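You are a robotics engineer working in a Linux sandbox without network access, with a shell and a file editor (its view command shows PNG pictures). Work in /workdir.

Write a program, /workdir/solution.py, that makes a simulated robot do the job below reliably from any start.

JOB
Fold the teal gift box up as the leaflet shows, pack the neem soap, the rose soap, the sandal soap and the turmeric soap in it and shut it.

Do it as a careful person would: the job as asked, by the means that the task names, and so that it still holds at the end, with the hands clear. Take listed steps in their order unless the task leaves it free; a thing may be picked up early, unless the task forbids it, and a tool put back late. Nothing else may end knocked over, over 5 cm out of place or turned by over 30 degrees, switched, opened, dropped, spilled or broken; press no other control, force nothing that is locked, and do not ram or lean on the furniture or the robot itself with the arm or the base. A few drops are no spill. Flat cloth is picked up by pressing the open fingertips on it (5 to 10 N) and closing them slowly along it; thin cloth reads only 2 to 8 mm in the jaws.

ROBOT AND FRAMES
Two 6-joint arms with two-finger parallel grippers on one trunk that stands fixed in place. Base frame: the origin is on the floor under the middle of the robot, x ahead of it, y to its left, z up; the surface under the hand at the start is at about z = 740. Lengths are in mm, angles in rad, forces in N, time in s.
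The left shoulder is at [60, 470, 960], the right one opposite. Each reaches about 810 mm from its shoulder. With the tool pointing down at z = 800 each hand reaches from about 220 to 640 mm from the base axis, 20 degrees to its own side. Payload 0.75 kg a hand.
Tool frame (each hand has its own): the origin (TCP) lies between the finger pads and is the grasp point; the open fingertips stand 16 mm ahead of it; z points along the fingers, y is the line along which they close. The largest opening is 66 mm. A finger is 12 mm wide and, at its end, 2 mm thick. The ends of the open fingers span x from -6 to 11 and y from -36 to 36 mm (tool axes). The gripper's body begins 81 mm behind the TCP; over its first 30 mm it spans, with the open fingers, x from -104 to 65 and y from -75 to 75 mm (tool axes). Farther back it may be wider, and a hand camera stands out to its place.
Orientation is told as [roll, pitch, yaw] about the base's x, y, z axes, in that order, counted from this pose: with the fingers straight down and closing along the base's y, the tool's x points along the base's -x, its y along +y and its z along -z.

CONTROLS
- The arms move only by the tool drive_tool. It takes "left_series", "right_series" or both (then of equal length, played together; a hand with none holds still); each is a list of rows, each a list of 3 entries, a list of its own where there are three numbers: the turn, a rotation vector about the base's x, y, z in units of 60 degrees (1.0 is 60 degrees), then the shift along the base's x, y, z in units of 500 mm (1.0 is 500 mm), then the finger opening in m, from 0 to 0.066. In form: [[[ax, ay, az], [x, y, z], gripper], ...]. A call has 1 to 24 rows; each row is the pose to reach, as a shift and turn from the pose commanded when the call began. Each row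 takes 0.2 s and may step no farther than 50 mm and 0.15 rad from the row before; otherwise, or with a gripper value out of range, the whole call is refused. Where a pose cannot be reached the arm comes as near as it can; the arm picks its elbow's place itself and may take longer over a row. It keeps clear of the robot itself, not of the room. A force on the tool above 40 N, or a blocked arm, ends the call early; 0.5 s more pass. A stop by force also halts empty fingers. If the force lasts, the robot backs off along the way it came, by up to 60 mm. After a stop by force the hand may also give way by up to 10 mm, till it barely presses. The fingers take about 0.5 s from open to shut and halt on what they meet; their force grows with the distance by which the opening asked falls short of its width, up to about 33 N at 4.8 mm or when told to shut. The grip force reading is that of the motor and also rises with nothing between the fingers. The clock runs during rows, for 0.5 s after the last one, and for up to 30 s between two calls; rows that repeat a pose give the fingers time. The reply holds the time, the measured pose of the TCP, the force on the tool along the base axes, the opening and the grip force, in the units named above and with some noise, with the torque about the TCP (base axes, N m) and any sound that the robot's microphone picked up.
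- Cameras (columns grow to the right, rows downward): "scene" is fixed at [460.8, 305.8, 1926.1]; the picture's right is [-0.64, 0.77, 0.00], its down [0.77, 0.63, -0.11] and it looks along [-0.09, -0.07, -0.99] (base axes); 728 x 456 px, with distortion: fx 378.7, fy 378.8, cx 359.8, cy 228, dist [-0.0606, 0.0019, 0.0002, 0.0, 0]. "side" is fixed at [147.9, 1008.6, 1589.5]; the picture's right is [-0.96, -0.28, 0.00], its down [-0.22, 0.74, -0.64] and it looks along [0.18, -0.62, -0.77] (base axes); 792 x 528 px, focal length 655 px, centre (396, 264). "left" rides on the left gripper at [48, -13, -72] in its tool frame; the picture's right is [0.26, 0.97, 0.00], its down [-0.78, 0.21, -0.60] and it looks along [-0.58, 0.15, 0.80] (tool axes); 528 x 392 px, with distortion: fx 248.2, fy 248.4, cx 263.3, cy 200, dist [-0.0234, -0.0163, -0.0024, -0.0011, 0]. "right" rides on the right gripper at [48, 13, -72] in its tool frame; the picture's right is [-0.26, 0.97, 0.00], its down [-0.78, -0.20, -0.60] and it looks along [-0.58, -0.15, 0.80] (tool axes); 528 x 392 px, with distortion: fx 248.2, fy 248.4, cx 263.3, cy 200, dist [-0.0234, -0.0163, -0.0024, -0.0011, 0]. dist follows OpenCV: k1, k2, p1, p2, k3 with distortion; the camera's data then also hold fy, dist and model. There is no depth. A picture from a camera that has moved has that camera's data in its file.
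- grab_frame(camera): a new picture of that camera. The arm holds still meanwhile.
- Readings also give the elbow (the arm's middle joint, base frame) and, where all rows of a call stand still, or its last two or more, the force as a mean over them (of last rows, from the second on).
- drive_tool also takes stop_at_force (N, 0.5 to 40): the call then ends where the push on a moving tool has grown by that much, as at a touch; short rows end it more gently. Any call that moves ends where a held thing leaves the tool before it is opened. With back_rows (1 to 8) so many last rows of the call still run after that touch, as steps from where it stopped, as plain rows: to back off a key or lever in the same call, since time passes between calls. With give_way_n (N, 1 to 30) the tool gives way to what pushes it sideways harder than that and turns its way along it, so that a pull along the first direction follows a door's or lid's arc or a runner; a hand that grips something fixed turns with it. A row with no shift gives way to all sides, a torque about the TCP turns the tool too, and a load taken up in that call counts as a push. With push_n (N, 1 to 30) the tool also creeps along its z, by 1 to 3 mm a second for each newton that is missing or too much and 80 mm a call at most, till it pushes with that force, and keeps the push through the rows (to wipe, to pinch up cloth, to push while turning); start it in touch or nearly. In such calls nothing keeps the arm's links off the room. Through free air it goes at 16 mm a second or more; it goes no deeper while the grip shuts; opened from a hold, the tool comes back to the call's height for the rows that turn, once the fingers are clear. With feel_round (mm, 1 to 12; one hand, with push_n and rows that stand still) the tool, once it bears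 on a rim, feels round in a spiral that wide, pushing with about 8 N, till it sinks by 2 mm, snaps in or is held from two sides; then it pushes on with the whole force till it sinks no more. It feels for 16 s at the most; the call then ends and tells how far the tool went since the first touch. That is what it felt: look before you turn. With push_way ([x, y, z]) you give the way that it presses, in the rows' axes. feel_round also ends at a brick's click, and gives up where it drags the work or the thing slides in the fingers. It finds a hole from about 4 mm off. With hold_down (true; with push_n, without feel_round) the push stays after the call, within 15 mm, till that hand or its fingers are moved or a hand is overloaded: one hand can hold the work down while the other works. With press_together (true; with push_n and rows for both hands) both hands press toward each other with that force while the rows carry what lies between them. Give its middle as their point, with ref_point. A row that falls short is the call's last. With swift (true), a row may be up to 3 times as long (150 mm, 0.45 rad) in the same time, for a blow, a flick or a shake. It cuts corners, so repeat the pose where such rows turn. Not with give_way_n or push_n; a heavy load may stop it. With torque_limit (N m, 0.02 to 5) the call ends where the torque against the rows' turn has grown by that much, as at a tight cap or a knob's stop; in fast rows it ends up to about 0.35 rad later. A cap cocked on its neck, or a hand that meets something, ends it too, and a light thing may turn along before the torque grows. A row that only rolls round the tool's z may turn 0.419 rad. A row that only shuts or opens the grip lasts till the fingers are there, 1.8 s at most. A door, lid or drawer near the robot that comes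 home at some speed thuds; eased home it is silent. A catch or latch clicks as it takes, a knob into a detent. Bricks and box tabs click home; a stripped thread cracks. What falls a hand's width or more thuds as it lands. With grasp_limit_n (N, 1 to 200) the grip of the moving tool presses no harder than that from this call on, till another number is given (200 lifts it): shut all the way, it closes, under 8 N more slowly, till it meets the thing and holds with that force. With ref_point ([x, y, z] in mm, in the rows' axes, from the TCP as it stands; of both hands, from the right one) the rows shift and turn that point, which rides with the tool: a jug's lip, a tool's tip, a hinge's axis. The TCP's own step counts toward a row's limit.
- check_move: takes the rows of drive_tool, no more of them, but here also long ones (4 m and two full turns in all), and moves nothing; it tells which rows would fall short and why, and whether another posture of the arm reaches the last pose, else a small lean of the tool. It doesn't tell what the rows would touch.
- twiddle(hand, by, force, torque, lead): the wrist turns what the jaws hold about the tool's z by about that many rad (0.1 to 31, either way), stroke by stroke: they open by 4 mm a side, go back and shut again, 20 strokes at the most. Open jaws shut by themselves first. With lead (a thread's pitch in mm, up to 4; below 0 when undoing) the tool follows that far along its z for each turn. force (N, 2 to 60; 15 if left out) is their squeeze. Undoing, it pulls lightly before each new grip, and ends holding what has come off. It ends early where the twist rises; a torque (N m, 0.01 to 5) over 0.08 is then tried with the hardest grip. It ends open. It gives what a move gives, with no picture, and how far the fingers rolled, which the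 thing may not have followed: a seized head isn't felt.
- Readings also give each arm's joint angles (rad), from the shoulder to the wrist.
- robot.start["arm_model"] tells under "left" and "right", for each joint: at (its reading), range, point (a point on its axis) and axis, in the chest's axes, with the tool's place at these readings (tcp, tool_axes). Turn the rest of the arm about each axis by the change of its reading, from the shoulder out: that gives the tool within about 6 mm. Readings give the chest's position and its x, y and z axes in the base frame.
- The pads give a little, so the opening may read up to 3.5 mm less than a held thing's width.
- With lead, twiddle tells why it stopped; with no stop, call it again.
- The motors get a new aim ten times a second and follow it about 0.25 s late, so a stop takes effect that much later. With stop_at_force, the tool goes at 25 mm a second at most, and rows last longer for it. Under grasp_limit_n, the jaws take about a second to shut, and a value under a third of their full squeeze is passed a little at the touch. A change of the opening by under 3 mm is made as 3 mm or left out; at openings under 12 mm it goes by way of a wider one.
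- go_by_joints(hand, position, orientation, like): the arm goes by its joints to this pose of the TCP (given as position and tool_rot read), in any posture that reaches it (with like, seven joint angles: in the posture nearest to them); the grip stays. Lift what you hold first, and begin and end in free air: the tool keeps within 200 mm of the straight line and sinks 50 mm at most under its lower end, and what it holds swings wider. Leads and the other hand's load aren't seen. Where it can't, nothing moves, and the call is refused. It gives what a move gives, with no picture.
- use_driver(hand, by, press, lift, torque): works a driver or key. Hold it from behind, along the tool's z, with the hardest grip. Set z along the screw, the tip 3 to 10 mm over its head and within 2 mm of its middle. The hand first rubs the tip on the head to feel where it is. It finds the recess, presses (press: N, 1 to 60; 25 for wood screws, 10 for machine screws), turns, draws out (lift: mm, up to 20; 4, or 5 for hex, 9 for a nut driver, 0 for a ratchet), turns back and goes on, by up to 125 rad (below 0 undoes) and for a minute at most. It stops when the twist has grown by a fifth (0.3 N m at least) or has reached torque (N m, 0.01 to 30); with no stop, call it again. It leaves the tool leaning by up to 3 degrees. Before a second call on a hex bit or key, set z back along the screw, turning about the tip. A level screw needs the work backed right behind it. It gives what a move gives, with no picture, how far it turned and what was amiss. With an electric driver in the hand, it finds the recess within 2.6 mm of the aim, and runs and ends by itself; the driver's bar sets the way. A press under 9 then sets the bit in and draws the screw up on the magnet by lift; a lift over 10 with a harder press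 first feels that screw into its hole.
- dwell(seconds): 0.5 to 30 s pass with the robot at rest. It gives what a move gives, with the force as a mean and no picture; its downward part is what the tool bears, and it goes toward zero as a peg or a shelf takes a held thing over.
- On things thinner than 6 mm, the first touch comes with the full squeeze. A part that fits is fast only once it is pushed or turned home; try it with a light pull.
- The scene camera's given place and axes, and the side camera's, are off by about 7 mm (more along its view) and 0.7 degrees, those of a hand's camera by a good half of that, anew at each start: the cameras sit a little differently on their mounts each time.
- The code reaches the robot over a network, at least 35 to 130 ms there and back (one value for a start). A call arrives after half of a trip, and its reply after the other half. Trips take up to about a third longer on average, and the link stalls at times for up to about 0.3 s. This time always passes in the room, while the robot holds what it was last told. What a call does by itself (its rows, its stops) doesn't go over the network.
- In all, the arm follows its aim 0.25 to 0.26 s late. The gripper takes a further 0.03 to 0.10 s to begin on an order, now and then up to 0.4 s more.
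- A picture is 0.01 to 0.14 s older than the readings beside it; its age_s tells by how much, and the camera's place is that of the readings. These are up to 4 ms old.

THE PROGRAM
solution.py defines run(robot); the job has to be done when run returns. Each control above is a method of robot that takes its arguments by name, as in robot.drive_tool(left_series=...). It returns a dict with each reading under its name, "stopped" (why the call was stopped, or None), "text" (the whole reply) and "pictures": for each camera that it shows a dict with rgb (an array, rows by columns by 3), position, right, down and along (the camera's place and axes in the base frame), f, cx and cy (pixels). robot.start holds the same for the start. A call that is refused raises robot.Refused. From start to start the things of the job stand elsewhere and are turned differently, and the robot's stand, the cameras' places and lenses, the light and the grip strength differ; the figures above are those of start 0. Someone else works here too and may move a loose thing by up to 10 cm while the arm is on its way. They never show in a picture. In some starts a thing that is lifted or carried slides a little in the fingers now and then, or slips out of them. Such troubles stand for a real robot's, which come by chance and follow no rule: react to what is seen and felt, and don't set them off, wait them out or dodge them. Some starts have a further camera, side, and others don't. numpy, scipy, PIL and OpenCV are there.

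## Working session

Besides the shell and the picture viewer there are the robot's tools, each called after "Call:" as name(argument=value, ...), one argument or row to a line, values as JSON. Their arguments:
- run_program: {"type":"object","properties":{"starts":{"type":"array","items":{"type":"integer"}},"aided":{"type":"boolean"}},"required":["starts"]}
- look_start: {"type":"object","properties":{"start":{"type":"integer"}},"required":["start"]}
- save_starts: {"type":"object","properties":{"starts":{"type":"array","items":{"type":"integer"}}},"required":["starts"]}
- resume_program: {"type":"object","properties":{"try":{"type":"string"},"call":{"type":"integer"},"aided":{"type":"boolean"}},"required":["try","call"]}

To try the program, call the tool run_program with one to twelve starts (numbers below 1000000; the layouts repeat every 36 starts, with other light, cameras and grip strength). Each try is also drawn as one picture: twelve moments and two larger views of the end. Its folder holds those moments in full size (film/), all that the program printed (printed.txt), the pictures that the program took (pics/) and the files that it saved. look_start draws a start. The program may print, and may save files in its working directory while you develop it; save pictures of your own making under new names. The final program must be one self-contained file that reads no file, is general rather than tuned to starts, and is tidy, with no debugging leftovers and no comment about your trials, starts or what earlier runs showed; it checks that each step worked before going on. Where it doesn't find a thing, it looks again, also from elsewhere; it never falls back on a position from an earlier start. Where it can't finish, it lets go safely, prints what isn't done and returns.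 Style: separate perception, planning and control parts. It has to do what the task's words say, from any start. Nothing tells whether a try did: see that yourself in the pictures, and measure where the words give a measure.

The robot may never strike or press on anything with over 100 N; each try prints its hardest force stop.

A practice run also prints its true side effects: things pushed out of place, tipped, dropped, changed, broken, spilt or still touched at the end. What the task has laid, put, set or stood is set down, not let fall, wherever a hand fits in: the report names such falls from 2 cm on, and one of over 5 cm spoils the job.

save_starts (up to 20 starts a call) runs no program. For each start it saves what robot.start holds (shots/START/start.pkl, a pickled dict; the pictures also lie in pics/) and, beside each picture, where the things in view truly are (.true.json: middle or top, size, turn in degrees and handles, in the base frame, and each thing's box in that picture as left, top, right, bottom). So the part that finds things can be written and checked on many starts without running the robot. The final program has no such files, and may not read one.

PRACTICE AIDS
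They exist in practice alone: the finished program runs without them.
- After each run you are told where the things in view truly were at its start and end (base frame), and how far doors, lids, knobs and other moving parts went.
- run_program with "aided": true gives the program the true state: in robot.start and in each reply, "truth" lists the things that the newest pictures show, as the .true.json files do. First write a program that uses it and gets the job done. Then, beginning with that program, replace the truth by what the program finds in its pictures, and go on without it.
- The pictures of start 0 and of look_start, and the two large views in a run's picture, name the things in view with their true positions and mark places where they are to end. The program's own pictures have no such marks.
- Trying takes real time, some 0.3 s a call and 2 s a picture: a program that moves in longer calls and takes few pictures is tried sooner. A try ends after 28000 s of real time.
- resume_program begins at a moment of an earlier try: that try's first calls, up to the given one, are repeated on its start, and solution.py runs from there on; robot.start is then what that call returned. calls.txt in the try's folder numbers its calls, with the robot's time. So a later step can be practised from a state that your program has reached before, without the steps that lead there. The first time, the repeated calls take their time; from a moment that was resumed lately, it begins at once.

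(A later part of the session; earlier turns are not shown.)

Call:
run_program(
  starts=[1032,1033,1034,1035,1036,1037,1038,1039,1040,1041,1042,1043],
)

```text
start 1032: the program ran to its end; ended at 1639 s after 790 calls; force stops 0; side effects: none; picture: runs/110_start1032/film.png
truly, at the start (base frame, mm): teal gift box middle [373.0, 129.0, 741.0], turned -86.0 degrees; neem soap middle [536.0, -227.0, 754.0], turned 141.0 degrees; teal gift box inside top [375.0, 129.0, 743.0], turned -86.0 degrees; rose soap middle [593.0, -165.0, 754.0], turned 136.0 degrees; sandal soap middle [459.0, -158.0, 754.0], turned 134.0 degrees; turmeric soap middle [515.0, -95.0, 754.0], turned 140.0 degrees; teal gift box wall top middle [256.0, 120.0, 741.0], turned to -0.0 degrees (shut 90.0, open 0.0); teal gift box front wall middle [283.0, 122.0, 741.0], turned to -0.0 degrees (shut 90.0, open 0.0); teal gift box inner wall middle [229.0, 118.0, 741.0], turned to -0.0 degrees (shut 90.0, open 0.0); teal gift box right front ear middle [291.0, -4.0, 741.0], turned to -0.0 degrees (shut 90.0, open 0.0); teal gift box right side middle [383.0, 3.0, 741.0], turned to 0.0 degrees (shut 90.0, open 0.0); teal gift box left front ear middle [272.0, 247.0, 741.0], turned to -0.0 degrees (shut 90.0, open 0.0); teal gift box left side middle [364.0, 254.0, 741.0], turned to 0.0 degrees (shut 90.0, open 0.0); teal gift box back wall middle [464.0, 135.0, 741.0], turned to -0.0 degrees (shut 90.0, open 0.0); guest soap tray middle [526.0, -161.0, 747.0], turned 48.0 degrees; teal gift box right back ear middle [473.0, 10.0, 741.0], turned to 0.0 degrees (shut 90.0, open 0.0)
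truly, at the end (base frame, mm): teal gift box middle [350.0, 21.0, 741.0], turned 5.0 degrees; neem soap middle [311.0, 3.0, 753.0], turned -176.0 degrees; teal gift box inside top [350.0, 22.0, 743.0], turned 5.0 degrees; rose soap middle [393.0, 10.0, 753.0], turned 5.0 degrees; sandal soap middle [308.0, 54.0, 753.0], turned -174.0 degrees; turmeric soap middle [387.0, 63.0, 753.0], turned 5.0 degrees; guest soap tray middle [526.0, -158.0, 747.0], turned 48.0 degrees; teal gift box wall top middle [356.0, -43.0, 789.0], turned to 91.0 degrees (shut 90.0, open 0.0); teal gift box right front ear middle [428.0, -36.0, 766.0], turned to 89.6 degrees (shut 90.0, open 0.0); teal gift box front wall middle [356.0, -46.0, 766.0], turned to 89.4 degrees (shut 90.0, open 0.0); teal gift box inner wall middle [356.0, -39.0, 766.0], turned to 88.2 degrees (shut 90.0, open 0.0); teal gift box lid flap middle [355.0, -35.0, 768.0], turned to 88.7 degrees (shut 90.0, open 0.0); box leaflet middle [570.0, 565.0, 873.0], turned -90.0 degrees; teal gift box left front ear middle [284.0, -49.0, 766.0], turned to 89.6 degrees (shut 90.0, open 0.0); teal gift box back wall middle [344.0, 87.0, 766.0], turned to 89.5 degrees (shut 90.0, open 0.0); teal gift box left back ear middle [270.0, 77.0, 766.0], turned to 89.6 degrees (shut 90.0, open 0.0)
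truly, parts that move: teal gift box wall top turns from 90 (shut) to 0 (open) degrees: -0 at the start, -0.2 to 106.5 on the way, 91 at the end; teal gift box front wall turns from 90 (shut) to 0 (open) degrees: -0 at the start, -0.6 to 90.7 on the way, 89.4 at the end; teal gift box inner wall turns from 90 (shut) to 0 (open) degrees: -0 at the start, -0.9 to 111.2 on the way, 88.2 at the end; teal gift box right front ear turns from 90 (shut) to 0 (open) degrees: -0 at the start, -29.3 to 147.9 on the way, 89.6 at the end; teal gift box right side turns from 90 (shut) to 0 (open) degrees: 0 at the start, 0 to 147.1 on the way, 89.7 at the end; teal gift box left front ear turns from 90 (shut) to 0 (open) degrees: -0 at the start, -18.5 to 151.8 on the way, 89.6 at the end; teal gift box left side turns from 90 (shut) to 0 (open) degrees: 0 at the start, 0 to 142.7 on the way, 89.3 at the end; teal gift box back wall turns from 90 (shut) to 0 (open) degrees: -0 at the start, -1.6 to 90.5 on the way, 89.5 at the end
The box is folded, packed and shut.

start 1033: the program ran to its end; ended at 811 s after 398 calls; force stops 0; side effects: soap dish was pushed out of place; picture: runs/110_start1033/film.png
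truly, at the start (base frame, mm): teal gift box middle [324.0, 86.0, 741.0], turned -86.0 degrees; neem soap middle [350.0, -369.0, 754.0], turned 112.0 degrees; teal gift box inside top [326.0, 86.0, 743.0], turned -86.0 degrees; rose soap middle [430.0, -341.0, 754.0], turned 107.0 degrees; sandal soap middle [316.0, -271.0, 754.0], turned 105.0 degrees; turmeric soap middle [396.0, -243.0, 754.0], turned 111.0 degrees; teal gift box right side middle [332.0, -39.0, 741.0], turned to 0.0 degrees (shut 90.0, open 0.0); teal gift box right front ear middle [240.0, -45.0, 741.0], turned to -0.0 degrees (shut 90.0, open 0.0); teal gift box front wall middle [234.0, 81.0, 741.0], turned to -0.0 degrees (shut 90.0, open 0.0); teal gift box wall top middle [206.0, 79.0, 741.0], turned to -0.0 degrees (shut 90.0, open 0.0); teal gift box right back ear middle [422.0, -33.0, 741.0], turned to 0.0 degrees (shut 90.0, open 0.0); teal gift box inner wall middle [180.0, 77.0, 741.0], turned to -0.0 degrees (shut 90.0, open 0.0); teal gift box back wall middle [415.0, 92.0, 741.0], turned to -0.0 degrees (shut 90.0, open 0.0); teal gift box right lid wing middle [510.0, -17.0, 741.0], turned to 0.0 degrees (shut 90.0, open 0.0); teal gift box left side middle [317.0, 212.0, 741.0], turned to 0.0 degrees (shut 90.0, open 0.0); teal gift box left front ear middle [224.0, 206.0, 741.0], turned to -0.0 degrees (shut 90.0, open 0.0)
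truly, at the end (base frame, mm): teal gift box middle [342.0, -66.0, 742.0], turned -4.0 degrees; neem soap middle [356.0, -436.0, 754.0], turned 113.0 degrees; teal gift box inside top [342.0, -64.0, 743.0], turned -4.0 degrees; rose soap middle [435.0, -408.0, 754.0], turned 108.0 degrees; sandal soap middle [321.0, -338.0, 754.0], turned 106.0 degrees; turmeric soap middle [401.0, -310.0, 754.0], turned 112.0 degrees; guest soap tray middle [378.0, -373.0, 747.0], turned 20.0 degrees; teal gift box inner wall middle [330.0, -211.0, 741.0], turned to 0.1 degrees (shut 90.0, open 0.0); teal gift box right front ear middle [410.0, -138.0, 767.0], turned to 84.5 degrees (shut 90.0, open 0.0); teal gift box wall top middle [333.0, -184.0, 742.0], turned to -0.1 degrees (shut 90.0, open 0.0); teal gift box front wall middle [335.0, -157.0, 742.0], turned to -0.0 degrees (shut 90.0, open 0.0); teal gift box right side middle [444.0, -74.0, 766.0], turned to 86.6 degrees (shut 90.0, open 0.0); teal gift box left front ear middle [263.0, -126.0, 767.0], turned to 84.3 degrees (shut 90.0, open 0.0); teal gift box lid flap middle [362.0, 191.0, 742.0], turned to 0.0 degrees (shut 90.0, open 0.0); teal gift box right back ear middle [423.0, -6.0, 767.0], turned to 84.6 degrees (shut 90.0, open 0.0); teal gift box left lid wing middle [241.0, 122.0, 742.0], turned to 0.0 degrees (shut 90.0, open 0.0)
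truly, parts that move: teal gift box right side turns from 90 (shut) to 0 (open) degrees: 0 at the start, 0 to 146 on the way, 86.6 at the end; teal gift box right front ear turns from 90 (shut) to 0 (open) degrees: -0 at the start, -27.6 to 149 on the way, 84.5 at the end; teal gift box front wall turns from 90 (shut) to 0 (open) degrees: -0 at the start, -0.1 to 0.5 on the way, -0 at the end; teal gift box wall top turns from 90 (shut) to 0 (open) degrees: -0 at the start, -0.1 to 0.1 on the way, -0.1 at the end; teal gift box right back ear turns from 90 (shut) to 0 (open) degrees: 0 at the start, -27.5 to 148 on the way, 84.6 at the end; teal gift box inner wall turns from 90 (shut) to 0 (open) degrees: -0 at the start, -0 to 0.3 on the way, 0.1 at the end; teal gift box back wall turns from 90 (shut) to 0 (open) degrees: -0 at the start, -0.5 to 0.2 on the way, 0 at the end; teal gift box right lid wing turns from 90 (shut) to 0 (open) degrees: 0 at the start, 0 to 0.3 on the way, 0.3 at the end
Given up on folding the ears in: the ears do not stay in.
Not done: folding the ears in, locking the front wall, creasing the wings and the flap, folding the back wall up, packing the soaps, shutting the lid, putting the tray back, pressing the lid home.

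start 1034: the program ran to its end; ended at 977 s after 479 calls; force stops 1, the hardest at 40 N; side effects: soap dish was pushed out of place; picture: runs/110_start1034/film.png
truly, at the start (base frame, mm): teal gift box middle [366.0, 150.0, 741.0], turned -97.0 degrees; neem soap middle [426.0, -270.0, 754.0], turned -176.0 degrees; teal gift box inside top [368.0, 149.0, 743.0], turned -97.0 degrees; rose soap middle [424.0, -186.0, 754.0], turned 179.0 degrees; sandal soap middle [322.0, -273.0, 754.0], turned 177.0 degrees; turmeric soap middle [320.0, -189.0, 754.0], turned -177.0 degrees; teal gift box right side middle [350.0, 25.0, 741.0], turned to 0.0 degrees (shut 90.0, open 0.0); teal gift box right front ear middle [259.0, 37.0, 741.0], turned to -0.0 degrees (shut 90.0, open 0.0); teal gift box right back ear middle [440.0, 14.0, 741.0], turned to 0.0 degrees (shut 90.0, open 0.0); guest soap tray middle [373.0, -229.0, 747.0], turned 91.0 degrees; teal gift box front wall middle [276.0, 161.0, 741.0], turned to -0.0 degrees (shut 90.0, open 0.0); teal gift box back wall middle [456.0, 138.0, 741.0], turned to -0.0 degrees (shut 90.0, open 0.0); teal gift box wall top middle [249.0, 164.0, 741.0], turned to -0.0 degrees (shut 90.0, open 0.0); teal gift box inner wall middle [222.0, 168.0, 741.0], turned to -0.0 degrees (shut 90.0, open 0.0); teal gift box right lid wing middle [529.0, 13.0, 741.0], turned to 0.0 degrees (shut 90.0, open 0.0); teal gift box lid middle [541.0, 128.0, 741.0], turned to -0.0 degrees (shut 90.0, open 0.0)
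truly, at the end (base frame, mm): teal gift box middle [345.0, -69.0, 742.0], turned -4.0 degrees; neem soap middle [428.0, -355.0, 754.0], turned -175.0 degrees; teal gift box inside top [345.0, -67.0, 743.0], turned -4.0 degrees; rose soap middle [426.0, -299.0, 754.0], turned 180.0 degrees; sandal soap middle [324.0, -386.0, 754.0], turned 178.0 degrees; turmeric soap middle [322.0, -302.0, 754.0], turned -176.0 degrees; guest soap tray middle [375.0, -342.0, 747.0], turned 92.0 degrees; teal gift box right front ear middle [415.0, -139.0, 768.0], turned to 87.8 degrees (shut 90.0, open 0.0); teal gift box inner wall middle [334.0, -213.0, 742.0], turned to 0.1 degrees (shut 90.0, open 0.0); teal gift box wall top middle [336.0, -187.0, 742.0], turned to -0.1 degrees (shut 90.0, open 0.0); teal gift box front wall middle [338.0, -159.0, 742.0], turned to -0.0 degrees (shut 90.0, open 0.0); teal gift box right side middle [449.0, -77.0, 766.0], turned to 84.8 degrees (shut 90.0, open 0.0); teal gift box left front ear middle [264.0, -128.0, 770.0], turned to 86.1 degrees (shut 90.0, open 0.0); teal gift box lid flap middle [365.0, 188.0, 742.0], turned to 0.1 degrees (shut 90.0, open 0.0); teal gift box right back ear middle [427.0, -9.0, 768.0], turned to 84.4 degrees (shut 90.0, open 0.0); teal gift box left lid wing middle [244.0, 119.0, 742.0], turned to 0.0 degrees (shut 90.0, open 0.0)
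truly, parts that move: teal gift box right side turns from 90 (shut) to 0 (open) degrees: 0 at the start, 0 to 141.9 on the way, 84.8 at the end; teal gift box right front ear turns from 90 (shut) to 0 (open) degrees: -0 at the start, -16.2 to 149.2 on the way, 87.8 at the end; teal gift box right back ear turns from 90 (shut) to 0 (open) degrees: 0 at the start, -16.1 to 148.3 on the way, 84.4 at the end; teal gift box front wall turns from 90 (shut) to 0 (open) degrees: -0 at the start, -1.1 to 0.4 on the way, -0 at the end; teal gift box back wall turns from 90 (shut) to 0 (open) degrees: -0 at the start, -2.2 to 0.3 on the way, 0 at the end; teal gift box wall top turns from 90 (shut) to 0 (open) degrees: -0 at the start, -0.1 to 0.5 on the way, -0.1 at the end; teal gift box inner wall turns from 90 (shut) to 0 (open) degrees: -0 at the start, -0 to 1 on the way, 0.1 at the end; teal gift box right lid wing turns from 90 (shut) to 0 (open) degrees: 0 at the start, 0 to 0.7 on the way, 0.7 at the end
Given up on folding the ears in: the ears do not stay in.
Not done: folding the ears in, locking the front wall, creasing the wings and the flap, folding the back wall up, packing the soaps, shutting the lid, putting the tray back, pressing the lid home.

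start 1035: the program ran to its end; ended at 1620 s after 800 calls; force stops 3, the hardest at 40 N; side effects: none; picture: runs/110_start1035/film.png
truly, at the start (base frame, mm): teal gift box middle [310.0, 191.0, 741.0], turned -85.0 degrees; neem soap middle [394.0, -195.0, 754.0], turned 115.0 degrees; teal gift box inside top [312.0, 192.0, 743.0], turned -85.0 degrees; rose soap middle [472.0, -163.0, 754.0], turned 110.0 degrees; sandal soap middle [355.0, -98.0, 754.0], turned 108.0 degrees; turmeric soap middle [433.0, -67.0, 754.0], turned 114.0 degrees; teal gift box right side middle [322.0, 66.0, 741.0], turned to 0.0 degrees (shut 90.0, open 0.0); teal gift box right back ear middle [412.0, 75.0, 741.0], turned to 0.0 degrees (shut 90.0, open 0.0); teal gift box right front ear middle [230.0, 58.0, 741.0], turned to -0.0 degrees (shut 90.0, open 0.0); teal gift box back wall middle [400.0, 200.0, 741.0], turned to -0.0 degrees (shut 90.0, open 0.0); teal gift box front wall middle [220.0, 183.0, 741.0], turned to -0.0 degrees (shut 90.0, open 0.0); teal gift box wall top middle [192.0, 180.0, 741.0], turned to -0.0 degrees (shut 90.0, open 0.0); teal gift box right lid wing middle [499.0, 94.0, 741.0], turned to 0.0 degrees (shut 90.0, open 0.0); teal gift box inner wall middle [166.0, 178.0, 741.0], turned to -0.0 degrees (shut 90.0, open 0.0); teal gift box lid middle [486.0, 208.0, 741.0], turned to -0.0 degrees (shut 90.0, open 0.0); guest soap tray middle [413.0, -131.0, 747.0], turned 22.0 degrees
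truly, at the end (base frame, mm): teal gift box middle [409.0, 140.0, 741.0], turned -24.0 degrees; neem soap middle [363.0, 142.0, 753.0], turned 155.0 degrees; teal gift box inside top [410.0, 141.0, 743.0], turned -24.0 degrees; rose soap middle [441.0, 108.0, 753.0], turned -23.0 degrees; sandal soap middle [385.0, 189.0, 753.0], turned 156.0 degrees; turmeric soap middle [462.0, 156.0, 753.0], turned 156.0 degrees; guest soap tray middle [418.0, -139.0, 747.0], turned 23.0 degrees; teal gift box left back ear middle [366.0, 228.0, 766.0], turned to 89.5 degrees (shut 90.0, open 0.0); teal gift box left lid wing middle [321.0, 181.0, 772.0], turned to 87.8 degrees (shut 90.0, open 0.0); teal gift box left side middle [316.0, 180.0, 766.0], turned to 89.8 degrees (shut 90.0, open 0.0); teal gift box back wall middle [436.0, 201.0, 766.0], turned to 89.0 degrees (shut 90.0, open 0.0); teal gift box lid middle [411.0, 145.0, 789.0], turned to 91.0 degrees (shut 90.0, open 0.0); teal gift box left front ear middle [317.0, 111.0, 766.0], turned to 89.6 degrees (shut 90.0, open 0.0)
truly, parts that move: teal gift box right side turns from 90 (shut) to 0 (open) degrees: 0 at the start, 0 to 144.3 on the way, 89.2 at the end; teal gift box right back ear turns from 90 (shut) to 0 (open) degrees: 0 at the start, -22.9 to 147.7 on the way, 89.6 at the end; teal gift box right front ear turns from 90 (shut) to 0 (open) degrees: -0 at the start, -22.9 to 149 on the way, 89.6 at the end; teal gift box back wall turns from 90 (shut) to 0 (open) degrees: -0 at the start, -0.5 to 90.5 on the way, 89 at the end; teal gift box front wall turns from 90 (shut) to 0 (open) degrees: -0 at the start, -2 to 90.5 on the way, 89.4 at the end; teal gift box wall top turns from 90 (shut) to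 0 (open) degrees: -0 at the start, -0.2 to 105.4 on the way, 89.9 at the end; teal gift box right lid wing turns from 90 (shut) to 0 (open) degrees: 0 at the start, 0 to 152.4 on the way, 87.7 at the end; teal gift box inner wall turns from 90 (shut) to 0 (open) degrees: -0 at the start, -2 to 111.1 on the way, 89.6 at the end
The box is folded, packed and shut.

start 1036: the program ran to its end; ended at 1660 s after 822 calls; force stops 1, the hardest at 40 N; side effects: none; picture: runs/110_start1036/film.png
truly, at the start (base frame, mm): teal gift box middle [349.0, 144.0, 741.0], turned -95.0 degrees; neem soap middle [446.0, -173.0, 754.0], turned 66.0 degrees; teal gift box inside top [351.0, 144.0, 743.0], turned -95.0 degrees; rose soap middle [521.0, -210.0, 754.0], turned 61.0 degrees; sandal soap middle [492.0, -80.0, 754.0], turned 59.0 degrees; turmeric soap middle [568.0, -117.0, 754.0], turned 65.0 degrees; teal gift box right side middle [337.0, 19.0, 741.0], turned to 0.0 degrees (shut 90.0, open 0.0); teal gift box front wall middle [259.0, 153.0, 741.0], turned to -0.0 degrees (shut 90.0, open 0.0); teal gift box right front ear middle [245.0, 28.0, 741.0], turned to -0.0 degrees (shut 90.0, open 0.0); teal gift box back wall middle [440.0, 136.0, 741.0], turned to -0.0 degrees (shut 90.0, open 0.0); teal gift box right back ear middle [427.0, 11.0, 741.0], turned to 0.0 degrees (shut 90.0, open 0.0); guest soap tray middle [507.0, -145.0, 747.0], turned -27.0 degrees; teal gift box wall top middle [232.0, 156.0, 741.0], turned to -0.0 degrees (shut 90.0, open 0.0); teal gift box inner wall middle [205.0, 158.0, 741.0], turned to -0.0 degrees (shut 90.0, open 0.0); teal gift box left side middle [361.0, 270.0, 741.0], turned to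 0.0 degrees (shut 90.0, open 0.0); teal gift box lid middle [525.0, 128.0, 741.0], turned to -0.0 degrees (shut 90.0, open 0.0)
truly, at the end (base frame, mm): teal gift box middle [354.0, 92.0, 741.0], turned 3.0 degrees; neem soap middle [313.0, 74.0, 753.0], turned 2.0 degrees; teal gift box inside top [354.0, 94.0, 743.0], turned 3.0 degrees; rose soap middle [398.0, 74.0, 753.0], turned -176.0 degrees; sandal soap middle [310.0, 125.0, 753.0], turned 4.0 degrees; turmeric soap middle [390.0, 128.0, 753.0], turned -178.0 degrees; guest soap tray middle [499.0, -147.0, 747.0], turned -26.0 degrees; teal gift box left back ear middle [276.0, 152.0, 766.0], turned to 89.6 degrees (shut 90.0, open 0.0); teal gift box back wall middle [351.0, 159.0, 766.0], turned to 89.5 degrees (shut 90.0, open 0.0); teal gift box right back ear middle [426.0, 159.0, 766.0], turned to 89.6 degrees (shut 90.0, open 0.0); teal gift box lid middle [354.0, 97.0, 789.0], turned to 90.5 degrees (shut 90.0, open 0.0); teal gift box left lid wing middle [256.0, 90.0, 772.0], turned to 87.6 degrees (shut 90.0, open 0.0); box leaflet middle [591.0, 571.0, 873.0], turned -88.0 degrees; teal gift box left side middle [252.0, 87.0, 766.0], turned to 89.2 degrees (shut 90.0, open 0.0)
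truly, parts that move: teal gift box right side turns from 90 (shut) to 0 (open) degrees: 0 at the start, 0 to 142.7 on the way, 89.2 at the end; teal gift box front wall turns from 90 (shut) to 0 (open) degrees: -0 at the start, -7.2 to 90.5 on the way, 89.4 at the end; teal gift box right front ear turns from 90 (shut) to 0 (open) degrees: -0 at the start, -18.5 to 149.1 on the way, 89.6 at the end; teal gift box back wall turns from 90 (shut) to 0 (open) degrees: -0 at the start, -2.2 to 90.5 on the way, 89.5 at the end; teal gift box right back ear turns from 90 (shut) to 0 (open) degrees: 0 at the start, -18.4 to 149.1 on the way, 89.6 at the end; teal gift box wall top turns from 90 (shut) to 0 (open) degrees: -0 at the start, -0.1 to 108.3 on the way, 84 at the end; teal gift box inner wall turns from 90 (shut) to 0 (open) degrees: -0 at the start, -1.6 to 111.1 on the way, 95.1 at the end; teal gift box left side turns from 90 (shut) to 0 (open) degrees: 0 at the start, 0 to 146.5 on the way, 89.2 at the end
The box is folded, packed and shut.

start 1037: the program ran to its end; ended at 1675 s after 821 calls; force stops 2, the hardest at 40 N; side effects: none; picture: runs/110_start1037/film.png
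truly, at the start (base frame, mm): teal gift box middle [362.0, 219.0, 741.0], turned -97.0 degrees; neem soap middle [395.0, -112.0, 754.0], turned 32.0 degrees; teal gift box inside top [364.0, 219.0, 743.0], turned -97.0 degrees; rose soap middle [436.0, -186.0, 754.0], turned 27.0 degrees; sandal soap middle [486.0, -62.0, 754.0], turned 25.0 degrees; turmeric soap middle [527.0, -135.0, 754.0], turned 31.0 degrees; guest soap tray middle [461.0, -124.0, 747.0], turned -61.0 degrees; teal gift box right front ear middle [256.0, 106.0, 741.0], turned to -0.0 degrees (shut 90.0, open 0.0); teal gift box right side middle [347.0, 95.0, 741.0], turned to 0.0 degrees (shut 90.0, open 0.0); teal gift box front wall middle [272.0, 230.0, 741.0], turned to -0.0 degrees (shut 90.0, open 0.0); teal gift box wall top middle [245.0, 233.0, 741.0], turned to -0.0 degrees (shut 90.0, open 0.0); teal gift box inner wall middle [218.0, 237.0, 741.0], turned to -0.0 degrees (shut 90.0, open 0.0); teal gift box right back ear middle [437.0, 84.0, 741.0], turned to 0.0 degrees (shut 90.0, open 0.0); teal gift box right lid wing middle [527.0, 84.0, 741.0], turned to 0.0 degrees (shut 90.0, open 0.0); teal gift box back wall middle [453.0, 209.0, 741.0], turned to -0.0 degrees (shut 90.0, open 0.0); teal gift box left front ear middle [286.0, 355.0, 741.0], turned to -0.0 degrees (shut 90.0, open 0.0)
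truly, at the end (base frame, mm): teal gift box middle [363.0, 84.0, 741.0], turned 3.0 degrees; neem soap middle [322.0, 62.0, 753.0], turned 3.0 degrees; teal gift box inside top [362.0, 85.0, 743.0], turned 3.0 degrees; rose soap middle [405.0, 64.0, 753.0], turned -177.0 degrees; sandal soap middle [322.0, 115.0, 753.0], turned 3.0 degrees; turmeric soap middle [405.0, 117.0, 753.0], turned -176.0 degrees; guest soap tray middle [462.0, -123.0, 747.0], turned -61.0 degrees; teal gift box left back ear middle [285.0, 143.0, 766.0], turned to 89.5 degrees (shut 90.0, open 0.0); teal gift box back wall middle [359.0, 150.0, 766.0], turned to 89.5 degrees (shut 90.0, open 0.0); teal gift box right back ear middle [434.0, 151.0, 766.0], turned to 89.5 degrees (shut 90.0, open 0.0); teal gift box lid middle [362.0, 89.0, 789.0], turned to 90.6 degrees (shut 90.0, open 0.0); teal gift box left lid wing middle [265.0, 81.0, 772.0], turned to 87.8 degrees (shut 90.0, open 0.0); teal gift box left side middle [261.0, 78.0, 766.0], turned to 89.7 degrees (shut 90.0, open 0.0)
truly, parts that move: teal gift box right front ear turns from 90 (shut) to 0 (open) degrees: -0 at the start, -19.6 to 148.4 on the way, 89.6 at the end; teal gift box right side turns from 90 (shut) to 0 (open) degrees: 0 at the start, 0 to 143.1 on the way, 89.7 at the end; teal gift box front wall turns from 90 (shut) to 0 (open) degrees: -0 at the start, -0.2 to 90.5 on the way, 89.4 at the end; teal gift box wall top turns from 90 (shut) to 0 (open) degrees: -0 at the start, -0.1 to 110.9 on the way, 94 at the end; teal gift box inner wall turns from 90 (shut) to 0 (open) degrees: -0 at the start, -2.6 to 110.6 on the way, 85.1 at the end; teal gift box right back ear turns from 90 (shut) to 0 (open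) degrees: 0 at the start, -19.6 to 146.7 on the way, 89.5 at the end; teal gift box right lid wing turns from 90 (shut) to 0 (open) degrees: 0 at the start, 0 to 159.5 on the way, 92.3 at the end; teal gift box back wall turns from 90 (shut) to 0 (open) degrees: -0 at the start, -1.4 to 90.5 on the way, 89.5 at the end
The box is folded, packed and shut.

start 1038: the program ran to its end; ended at 1597 s after 770 calls; force stops 0; side effects: none; picture: runs/110_start1038/film.png
truly, at the start (base frame, mm): teal gift box middle [356.0, 162.0, 741.0], turned -76.0 degrees; neem soap middle [374.0, -131.0, 754.0], turned -42.0 degrees; teal gift box inside top [357.0, 162.0, 743.0], turned -76.0 degrees; rose soap middle [315.0, -191.0, 754.0], turned -47.0 degrees; sandal soap middle [448.0, -204.0, 754.0], turned -49.0 degrees; turmeric soap middle [389.0, -264.0, 754.0], turned -43.0 degrees; guest soap tray middle [381.0, -198.0, 747.0], turned -135.0 degrees; teal gift box right side middle [386.0, 39.0, 741.0], turned to 0.0 degrees (shut 90.0, open 0.0); teal gift box front wall middle [267.0, 140.0, 741.0], turned to -0.0 degrees (shut 90.0, open 0.0); teal gift box right front ear middle [296.0, 18.0, 741.0], turned to -0.0 degrees (shut 90.0, open 0.0); teal gift box wall top middle [241.0, 133.0, 741.0], turned to -0.0 degrees (shut 90.0, open 0.0); teal gift box inner wall middle [215.0, 127.0, 741.0], turned to -0.0 degrees (shut 90.0, open 0.0); teal gift box back wall middle [444.0, 183.0, 741.0], turned to -0.0 degrees (shut 90.0, open 0.0); teal gift box right back ear middle [473.0, 61.0, 741.0], turned to 0.0 degrees (shut 90.0, open 0.0); teal gift box left side middle [326.0, 284.0, 741.0], turned to 0.0 degrees (shut 90.0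, open 0.0); teal gift box left front ear middle [236.0, 261.0, 741.0], turned to -0.0 degrees (shut 90.0, open 0.0)
truly, at the end (base frame, mm): teal gift box middle [359.0, 47.0, 741.0], turned -19.0 degrees; neem soap middle [313.0, 42.0, 753.0], turned -19.0 degrees; teal gift box inside top [359.0, 48.0, 743.0], turned -19.0 degrees; rose soap middle [394.0, 15.0, 753.0], turned 161.0 degrees; sandal soap middle [330.0, 93.0, 753.0], turned 161.0 degrees; turmeric soap middle [410.0, 65.0, 753.0], turned 159.0 degrees; guest soap tray middle [378.0, -208.0, 747.0], turned -139.0 degrees; teal gift box right front ear middle [406.0, -37.0, 765.0], turned to 89.6 degrees (shut 90.0, open 0.0); teal gift box left back ear middle [309.0, 131.0, 765.0], turned to 89.5 degrees (shut 90.0, open 0.0); teal gift box wall top middle [338.0, -13.0, 789.0], turned to 91.8 degrees (shut 90.0, open 0.0); teal gift box front wall middle [337.0, -17.0, 766.0], turned to 89.4 degrees (shut 90.0, open 0.0); teal gift box back wall middle [381.0, 110.0, 766.0], turned to 88.2 degrees (shut 90.0, open 0.0); teal gift box inner wall middle [339.0, -10.0, 766.0], turned to 87.4 degrees (shut 90.0, open 0.0); teal gift box left lid wing middle [268.0, 82.0, 771.0], turned to 87.8 degrees (shut 90.0, open 0.0); teal gift box lid flap middle [341.0, -6.0, 769.0], turned to 87.6 degrees (shut 90.0, open 0.0); teal gift box right side middle [455.0, 14.0, 766.0], turned to 90.3 degrees (shut 90.0, open 0.0)
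truly, parts that move: teal gift box right side turns from 90 (shut) to 0 (open) degrees: 0 at the start, 0 to 143.1 on the way, 90.3 at the end; teal gift box front wall turns from 90 (shut) to 0 (open) degrees: -0 at the start, -2.7 to 90.7 on the way, 89.4 at the end; teal gift box right front ear turns from 90 (shut) to 0 (open) degrees: -0 at the start, -19.6 to 149.8 on the way, 89.6 at the end; teal gift box wall top turns from 90 (shut) to 0 (open) degrees: -0 at the start, -0.1 to 108.7 on the way, 91.8 at the end; teal gift box inner wall turns from 90 (shut) to 0 (open) degrees: -0 at the start, -3 to 109.8 on the way, 87.4 at the end; teal gift box back wall turns from 90 (shut) to 0 (open) degrees: -0 at the start, -2.5 to 90.5 on the way, 88.2 at the end; teal gift box right back ear turns from 90 (shut) to 0 (open) degrees: 0 at the start, -19.6 to 148.9 on the way, 89.5 at the end; teal gift box left side turns from 90 (shut) to 0 (open) degrees: 0 at the start, 0 to 144.2 on the way, 90.1 at the end
The box is folded, packed and shut.

start 1039: the program ran to its end; ended at 1689 s after 810 calls; force stops 0; side effects: none; picture: runs/110_start1039/film.png
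truly, at the start (base frame, mm): teal gift box middle [266.0, 201.0, 741.0], turned -83.0 degrees; neem soap middle [408.0, -131.0, 754.0], turned -169.0 degrees; teal gift box inside top [267.0, 201.0, 743.0], turned -83.0 degrees; rose soap middle [396.0, -48.0, 754.0], turned -174.0 degrees; sandal soap middle [305.0, -146.0, 754.0], turned -176.0 degrees; turmeric soap middle [293.0, -63.0, 754.0], turned -170.0 degrees; guest soap tray middle [351.0, -97.0, 747.0], turned 98.0 degrees; teal gift box right back ear middle [370.0, 86.0, 741.0], turned to 0.0 degrees (shut 90.0, open 0.0); teal gift box right side middle [280.0, 76.0, 741.0], turned to 0.0 degrees (shut 90.0, open 0.0); teal gift box back wall middle [356.0, 211.0, 741.0], turned to -0.0 degrees (shut 90.0, open 0.0); teal gift box right lid wing middle [457.0, 107.0, 741.0], turned to 0.0 degrees (shut 90.0, open 0.0); teal gift box lid middle [441.0, 221.0, 741.0], turned to -0.0 degrees (shut 90.0, open 0.0); teal gift box right front ear middle [188.0, 65.0, 741.0], turned to -0.0 degrees (shut 90.0, open 0.0); teal gift box front wall middle [176.0, 190.0, 741.0], turned to -0.0 degrees (shut 90.0, open 0.0); teal gift box left back ear middle [341.0, 336.0, 741.0], turned to 0.0 degrees (shut 90.0, open 0.0); teal gift box left side middle [251.0, 326.0, 741.0], turned to 0.0 degrees (shut 90.0, open 0.0)
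truly, at the end (base frame, mm): teal gift box middle [353.0, 100.0, 741.0], turned 4.0 degrees; neem soap middle [312.0, 81.0, 753.0], turned -177.0 degrees; teal gift box inside top [353.0, 102.0, 743.0], turned 4.0 degrees; rose soap middle [394.0, 87.0, 753.0], turned 5.0 degrees; sandal soap middle [309.0, 133.0, 753.0], turned -176.0 degrees; turmeric soap middle [391.0, 140.0, 753.0], turned 4.0 degrees; guest soap tray middle [351.0, -102.0, 747.0], turned 99.0 degrees; teal gift box left back ear middle [275.0, 159.0, 766.0], turned to 89.5 degrees (shut 90.0, open 0.0); teal gift box back wall middle [349.0, 167.0, 766.0], turned to 89.4 degrees (shut 90.0, open 0.0); teal gift box right back ear middle [423.0, 168.0, 765.0], turned to 89.5 degrees (shut 90.0, open 0.0); teal gift box lid middle [353.0, 106.0, 789.0], turned to 91.2 degrees (shut 90.0, open 0.0); box leaflet middle [526.0, 624.0, 873.0], turned -90.0 degrees; teal gift box left lid wing middle [255.0, 97.0, 771.0], turned to 87.7 degrees (shut 90.0, open 0.0); teal gift box left side middle [252.0, 94.0, 766.0], turned to 89.4 degrees (shut 90.0, open 0.0)
truly, parts that move: teal gift box right back ear turns from 90 (shut) to 0 (open) degrees: 0 at the start, -18.2 to 147.7 on the way, 89.5 at the end; teal gift box right side turns from 90 (shut) to 0 (open) degrees: 0 at the start, 0 to 142.7 on the way, 90 at the end; teal gift box back wall turns from 90 (shut) to 0 (open) degrees: -0 at the start, -1.5 to 90.5 on the way, 89.4 at the end; teal gift box right lid wing turns from 90 (shut) to 0 (open) degrees: 0 at the start, 0 to 156.1 on the way, 92.2 at the end; teal gift box lid turns from 90 (shut) to 0 (open) degrees: -0 at the start, -0.1 to 91.2 on the way, 91.2 at the end;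 teal gift box right front ear turns from 90 (shut) to 0 (open) degrees: -0 at the start, -18.2 to 148.7 on the way, 89.6 at the end; teal gift box front wall turns from 90 (shut) to 0 (open) degrees: -0 at the start, -0.2 to 90.6 on the way, 89.4 at the end; teal gift box left back ear turns from 90 (shut) to 0 (open) degrees: 0 at the start, -27.9 to 151.9 on the way, 89.5 at the end
The box is folded, packed and shut.

start 1040: the program ran to its end; ended at 1601 s after 756 calls; force stops 0; side effects: none; picture: runs/110_start1040/film.png
truly, at the start (base frame, mm): teal gift box middle [269.0, 199.0, 741.0], turned -90.0 degrees; neem soap middle [368.0, -38.0, 754.0], turned -42.0 degrees; teal gift box inside top [271.0, 199.0, 743.0], turned -90.0 degrees; rose soap middle [308.0, -98.0, 754.0], turned -47.0 degrees; sandal soap middle [441.0, -111.0, 754.0], turned -49.0 degrees; turmeric soap middle [382.0, -171.0, 754.0], turned -43.0 degrees; guest soap tray middle [375.0, -104.0, 747.0], turned -135.0 degrees; teal gift box back wall middle [360.0, 199.0, 741.0], turned to -0.0 degrees (shut 90.0, open 0.0); teal gift box lid middle [446.0, 198.0, 741.0], turned to -0.0 degrees (shut 90.0, open 0.0); teal gift box left back ear middle [360.0, 324.0, 741.0], turned to 0.0 degrees (shut 90.0, open 0.0); teal gift box left lid wing middle [449.0, 313.0, 741.0], turned to 0.0 degrees (shut 90.0, open 0.0); teal gift box lid flap middle [527.0, 198.0, 741.0], turned to 0.0 degrees (shut 90.0, open 0.0); teal gift box left side middle [270.0, 324.0, 741.0], turned to 0.0 degrees (shut 90.0, open 0.0); teal gift box right lid wing middle [448.0, 84.0, 741.0], turned to 0.0 degrees (shut 90.0, open 0.0); teal gift box right back ear middle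 [359.0, 73.0, 741.0], turned to 0.0 degrees (shut 90.0, open 0.0); teal gift box right side middle [269.0, 73.0, 741.0], turned to 0.0 degrees (shut 90.0, open 0.0)
truly, at the end (base frame, mm): teal gift box middle [411.0, 125.0, 741.0], turned -21.0 degrees; neem soap middle [362.0, 118.0, 753.0], turned -20.0 degrees; teal gift box inside top [411.0, 127.0, 743.0], turned -21.0 degrees; rose soap middle [439.0, 89.0, 753.0], turned 156.0 degrees; sandal soap middle [384.0, 172.0, 753.0], turned 162.0 degrees; turmeric soap middle [460.0, 144.0, 753.0], turned 156.0 degrees; guest soap tray middle [382.0, -114.0, 747.0], turned -134.0 degrees; teal gift box left back ear middle [364.0, 211.0, 766.0], turned to 89.4 degrees (shut 90.0, open 0.0); teal gift box left lid wing middle [321.0, 165.0, 770.0], turned to 87.8 degrees (shut 90.0, open 0.0); teal gift box left side middle [316.0, 162.0, 766.0], turned to 89.6 degrees (shut 90.0, open 0.0); teal gift box back wall middle [435.0, 188.0, 766.0], turned to 87.5 degrees (shut 90.0, open 0.0); teal gift box lid middle [413.0, 132.0, 788.0], turned to 94.0 degrees (shut 90.0, open 0.0); box leaflet middle [524.0, 631.0, 873.0], turned -90.0 degrees; teal gift box left front ear middle [320.0, 92.0, 766.0], turned to 89.6 degrees (shut 90.0, open 0.0)
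truly, parts that move: teal gift box back wall turns from 90 (shut) to 0 (open) degrees: -0 at the start, -1.8 to 90.5 on the way, 87.5 at the end; teal gift box lid turns from 90 (shut) to 0 (open) degrees: -0 at the start, -0.1 to 94 on the way, 94 at the end; teal gift box left back ear turns from 90 (shut) to 0 (open) degrees: 0 at the start, -16.8 to 151.5 on the way, 89.4 at the end; teal gift box left lid wing turns from 90 (shut) to 0 (open) degrees: 0 at the start, 0 to 110.7 on the way, 87.8 at the end; teal gift box lid flap turns from 90 (shut) to 0 (open) degrees: 0 at the start, 0 to 117.2 on the way, 85.6 at the end; teal gift box left side turns from 90 (shut) to 0 (open) degrees: 0 at the start, 0 to 141.8 on the way, 89.6 at the end; teal gift box right lid wing turns from 90 (shut) to 0 (open) degrees: 0 at the start, 0 to 156.2 on the way, 91.7 at the end; teal gift box right back ear turns from 90 (shut) to 0 (open) degrees: 0 at the start, -22.4 to 149.3 on the way, 89.5 at the end
The box is folded, packed and shut.

start 1041: the program ran to its end; ended at 638 s after 318 calls; force stops 0; side effects: soap dish was pushed out of place; picture: runs/110_start1041/film.png
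truly, at the start (base frame, mm): teal gift box middle [409.0, 319.0, 741.0], turned -86.0 degrees; neem soap middle [429.0, -127.0, 754.0], turned -174.0 degrees; teal gift box inside top [411.0, 319.0, 743.0], turned -86.0 degrees; rose soap middle [425.0, -43.0, 754.0], turned -179.0 degrees; sandal soap middle [325.0, -132.0, 754.0], turned 179.0 degrees; turmeric soap middle [321.0, -48.0, 754.0], turned -175.0 degrees; teal gift box right front ear middle [325.0, 188.0, 741.0], turned to -0.0 degrees (shut 90.0, open 0.0); teal gift box right side middle [417.0, 194.0, 741.0], turned to 0.0 degrees (shut 90.0, open 0.0); teal gift box front wall middle [318.0, 313.0, 741.0], turned to -0.0 degrees (shut 90.0, open 0.0); guest soap tray middle [375.0, -88.0, 747.0], turned 93.0 degrees; teal gift box wall top middle [291.0, 312.0, 741.0], turned to -0.0 degrees (shut 90.0, open 0.0); teal gift box inner wall middle [264.0, 310.0, 741.0], turned to -0.0 degrees (shut 90.0, open 0.0); teal gift box right back ear middle [507.0, 200.0, 741.0], turned to 0.0 degrees (shut 90.0, open 0.0); teal gift box back wall middle [500.0, 325.0, 741.0], turned to -0.0 degrees (shut 90.0, open 0.0); teal gift box left front ear middle [308.0, 438.0, 741.0], turned to -0.0 degrees (shut 90.0, open 0.0); teal gift box left side middle [401.0, 445.0, 741.0], turned to 0.0 degrees (shut 90.0, open 0.0)
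truly, at the end (base frame, mm): teal gift box middle [364.0, -39.0, 742.0], turned -61.0 degrees; neem soap middle [733.0, -248.0, 754.0], turned -175.0 degrees; teal gift box inside top [365.0, -38.0, 743.0], turned -61.0 degrees; rose soap middle [731.0, -164.0, 754.0], turned 180.0 degrees; sandal soap middle [629.0, -251.0, 754.0], turned 178.0 degrees; turmeric soap middle [627.0, -167.0, 754.0], turned -176.0 degrees; teal gift box right front ear middle [335.0, -178.0, 765.0], turned to -11.1 degrees (shut 90.0, open 0.0); teal gift box right side middle [413.0, -129.0, 766.0], turned to 86.6 degrees (shut 90.0, open 0.0); teal gift box right back ear middle [494.0, -91.0, 765.0], turned to -11.1 degrees (shut 90.0, open 0.0); guest soap tray middle [680.0, -208.0, 747.0], turned 92.0 degrees; teal gift box right lid wing middle [576.0, -54.0, 742.0], turned to 0.0 degrees (shut 90.0, open 0.0); teal gift box front wall middle [284.0, -83.0, 742.0], turned to 0.0 degrees (shut 90.0, open 0.0); teal gift box wall top middle [260.0, -96.0, 742.0], turned to 0.0 degrees (shut 90.0, open 0.0); teal gift box inner wall middle [236.0, -109.0, 742.0], turned to 0.0 degrees (shut 90.0, open 0.0)
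truly, parts that move: teal gift box right front ear turns from 90 (shut) to 0 (open) degrees: -0 at the start, -28.6 to 0.3 on the way, -11.1 at the end; teal gift box right side turns from 90 (shut) to 0 (open) degrees: 0 at the start, 0 to 146.9 on the way, 86.6 at the end; teal gift box front wall turns from 90 (shut) to 0 (open) degrees: -0 at the start, -0 to 0.6 on the way, 0 at the end; teal gift box wall top turns from 90 (shut) to 0 (open) degrees: -0 at the start, -0 to -0 on the way, 0 at the end; teal gift box inner wall turns from 90 (shut) to 0 (open) degrees: -0 at the start, -0 to -0 on the way, 0 at the end; teal gift box right back ear turns from 90 (shut) to 0 (open) degrees: 0 at the start, -28.5 to 0.4 on the way, -11.1 at the end; teal gift box back wall turns from 90 (shut) to 0 (open) degrees: -0 at the start, -0.2 to 0.2 on the way, -0 at the end; teal gift box left front ear turns from 90 (shut) to 0 (open) degrees: -0 at the start, -1.4 to -0 on the way, -1.1 at the end
Given up on folding the ears in: the box cannot be brought within reach.
Not done: folding the ears in, locking the front wall, creasing the wings and the flap, folding the back wall up, packing the soaps, shutting the lid, putting the tray back, pressing the lid home.

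start 1042: the program ran to its end; ended at 1627 s after 801 calls; force stops 0; side effects: none; picture: runs/110_start1042/film.png
truly, at the start (base frame, mm): teal gift box middle [290.0, 170.0, 741.0], turned -101.0 degrees; neem soap middle [507.0, -176.0, 754.0], turned 174.0 degrees; teal gift box inside top [292.0, 170.0, 743.0], turned -101.0 degrees; rose soap middle [519.0, -93.0, 754.0], turned 169.0 degrees; sandal soap middle [404.0, -160.0, 754.0], turned 167.0 degrees; turmeric soap middle [417.0, -77.0, 754.0], turned 173.0 degrees; guest soap tray middle [462.0, -126.0, 747.0], turned 81.0 degrees; teal gift box back wall middle [380.0, 154.0, 741.0], turned to -0.0 degrees (shut 90.0, open 0.0); teal gift box right back ear middle [356.0, 30.0, 741.0], turned to 0.0 degrees (shut 90.0, open 0.0); teal gift box right side middle [267.0, 47.0, 741.0], turned to 0.0 degrees (shut 90.0, open 0.0); teal gift box lid middle [464.0, 138.0, 741.0], turned to -0.0 degrees (shut 90.0, open 0.0); teal gift box right lid wing middle [445.0, 25.0, 741.0], turned to 0.0 degrees (shut 90.0, open 0.0); teal gift box front wall middle [201.0, 187.0, 741.0], turned to -0.0 degrees (shut 90.0, open 0.0); teal gift box left back ear middle [402.0, 277.0, 741.0], turned to 0.0 degrees (shut 90.0, open 0.0); teal gift box right front ear middle [176.0, 64.0, 741.0], turned to -0.0 degrees (shut 90.0, open 0.0); teal gift box left side middle [313.0, 294.0, 741.0], turned to 0.0 degrees (shut 90.0, open 0.0)
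truly, at the end (base frame, mm): teal gift box middle [357.0, 86.0, 741.0], turned 3.0 degrees; neem soap middle [314.0, 69.0, 753.0], turned -178.0 degrees; teal gift box inside top [357.0, 88.0, 743.0], turned 3.0 degrees; rose soap middle [403.0, 71.0, 753.0], turned 2.0 degrees; sandal soap middle [311.0, 121.0, 753.0], turned -177.0 degrees; turmeric soap middle [396.0, 125.0, 753.0], turned 4.0 degrees; guest soap tray middle [462.0, -124.0, 747.0], turned 80.0 degrees; teal gift box left back ear middle [279.0, 146.0, 766.0], turned to 89.4 degrees (shut 90.0, open 0.0); teal gift box back wall middle [353.0, 154.0, 766.0], turned to 87.4 degrees (shut 90.0, open 0.0); teal gift box right back ear middle [428.0, 153.0, 765.0], turned to 89.4 degrees (shut 90.0, open 0.0); box leaflet middle [572.0, 566.0, 873.0], turned -98.0 degrees; teal gift box lid middle [356.0, 93.0, 789.0], turned to 92.8 degrees (shut 90.0, open 0.0); teal gift box left lid wing middle [259.0, 86.0, 771.0], turned to 87.7 degrees (shut 90.0, open 0.0); teal gift box left side middle [255.0, 81.0, 766.0], turned to 89.6 degrees (shut 90.0, open 0.0)
truly, parts that move: teal gift box back wall turns from 90 (shut) to 0 (open) degrees: -0 at the start, -0.5 to 90.5 on the way, 87.4 at the end; teal gift box right back ear turns from 90 (shut) to 0 (open) degrees: 0 at the start, -27.9 to 148.4 on the way, 89.4 at the end; teal gift box right side turns from 90 (shut) to 0 (open) degrees: 0 at the start, 0 to 146.5 on the way, 90 at the end; teal gift box lid turns from 90 (shut) to 0 (open) degrees: -0 at the start, -0.1 to 92.8 on the way, 92.8 at the end; teal gift box right lid wing turns from 90 (shut) to 0 (open) degrees: 0 at the start, 0 to 158.1 on the way, 89.9 at the end; teal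 gift box front wall turns from 90 (shut) to 0 (open) degrees: -0 at the start, -2.1 to 90.7 on the way, 89.4 at the end; teal gift box left back ear turns from 90 (shut) to 0 (open) degrees: 0 at the start, -26 to 151 on the way, 89.4 at the end; teal gift box right front ear turns from 90 (shut) to 0 (open) degrees: -0 at the start, -27.9 to 148.8 on the way, 89.6 at the end
The box is folded, packed and shut.

start 1043: the program ran to its end; ended at 196 s after 111 calls; force stops 0; side effects: soap dish was pushed out of place; picture: runs/110_start1043/film.png
truly, at the start (base frame, mm): teal gift box middle [292.0, 153.0, 741.0], turned -74.0 degrees; neem soap middle [520.0, -205.0, 754.0], turned -177.0 degrees; teal gift box inside top [293.0, 153.0, 743.0], turned -74.0 degrees; rose soap middle [519.0, -121.0, 754.0], turned 178.0 degrees; sandal soap middle [416.0, -205.0, 754.0], turned 176.0 degrees; turmeric soap middle [415.0, -121.0, 754.0], turned -178.0 degrees; teal gift box back wall middle [379.0, 177.0, 741.0], turned to -0.0 degrees (shut 90.0, open 0.0); teal gift box right back ear middle [413.0, 56.0, 741.0], turned to 0.0 degrees (shut 90.0, open 0.0); teal gift box lid middle [461.0, 200.0, 741.0], turned to -0.0 degrees (shut 90.0, open 0.0); teal gift box right lid wing middle [495.0, 91.0, 741.0], turned to 0.0 degrees (shut 90.0, open 0.0); teal gift box right side middle [326.0, 32.0, 741.0], turned to 0.0 degrees (shut 90.0, open 0.0); guest soap tray middle [467.0, -163.0, 747.0], turned 90.0 degrees; teal gift box left back ear middle [345.0, 298.0, 741.0], turned to 0.0 degrees (shut 90.0, open 0.0); teal gift box lid flap middle [539.0, 222.0, 741.0], turned to 0.0 degrees (shut 90.0, open 0.0); teal gift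 box left lid wing middle [433.0, 312.0, 741.0], turned to 0.0 degrees (shut 90.0, open 0.0); teal gift box front wall middle [204.0, 128.0, 741.0], turned to -0.0 degrees (shut 90.0, open 0.0)
truly, at the end (base frame, mm): teal gift box middle [346.0, 0.0, 742.0], turned -75.0 degrees; neem soap middle [658.0, -311.0, 754.0], turned -177.0 degrees; teal gift box inside top [347.0, 1.0, 743.0], turned -75.0 degrees; rose soap middle [657.0, -227.0, 754.0], turned 178.0 degrees; sandal soap middle [554.0, -312.0, 754.0], turned 176.0 degrees; turmeric soap middle [553.0, -228.0, 754.0], turned -178.0 degrees; guest soap tray middle [605.0, -270.0, 747.0], turned 90.0 degrees; teal gift box right side middle [379.0, -121.0, 742.0], turned to 0.0 degrees (shut 90.0, open 0.0); teal gift box right back ear middle [466.0, -97.0, 742.0], turned to 0.0 degrees (shut 90.0, open 0.0); teal gift box right front ear middle [290.0, -145.0, 742.0], turned to 0.0 degrees (shut 90.0, open 0.0); teal gift box right lid wing middle [549.0, -64.0, 742.0], turned to 0.0 degrees (shut 90.0, open 0.0); box leaflet middle [565.0, 560.0, 873.0], turned -92.0 degrees; teal gift box left side middle [313.0, 121.0, 742.0], turned to 0.0 degrees (shut 90.0, open 0.0); teal gift box left back ear middle [400.0, 145.0, 742.0], turned to 0.0 degrees (shut 90.0, open 0.0)
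truly, parts that move: teal gift box back wall turns from 90 (shut) to 0 (open) degrees: -0 at the start, -0 to -0 on the way, 0 at the end; teal gift box right back ear turns from 90 (shut) to 0 (open) degrees: 0 at the start, 0 to 0 on the way, 0 at the end; teal gift box lid turns from 90 (shut) to 0 (open) degrees: -0 at the start, -0 to -0 on the way, -0 at the end; teal gift box right lid wing turns from 90 (shut) to 0 (open) degrees: 0 at the start, 0 to 0 on the way, 0 at the end; teal gift box right side turns from 90 (shut) to 0 (open) degrees: 0 at the start, 0 to 0 on the way, 0 at the end; teal gift box left back ear turns from 90 (shut) to 0 (open) degrees: 0 at the start, 0 to 0 on the way, 0 at the end; teal gift box lid flap turns from 90 (shut) to 0 (open) degrees: 0 at the start, 0 to 0 on the way, 0 at the end; teal gift box left lid wing turns from 90 (shut) to 0 (open) degrees: 0 at the start, 0 to 0 on the way, 0 at the end
Given up on folding the sides up: the box cannot be brought within reach.
Not done: folding the sides up, folding the ears in, locking the front wall, creasing the wings and the flap, folding the back wall up, packing the soaps, shutting the lid, putting the tray back, pressing the lid home.
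```

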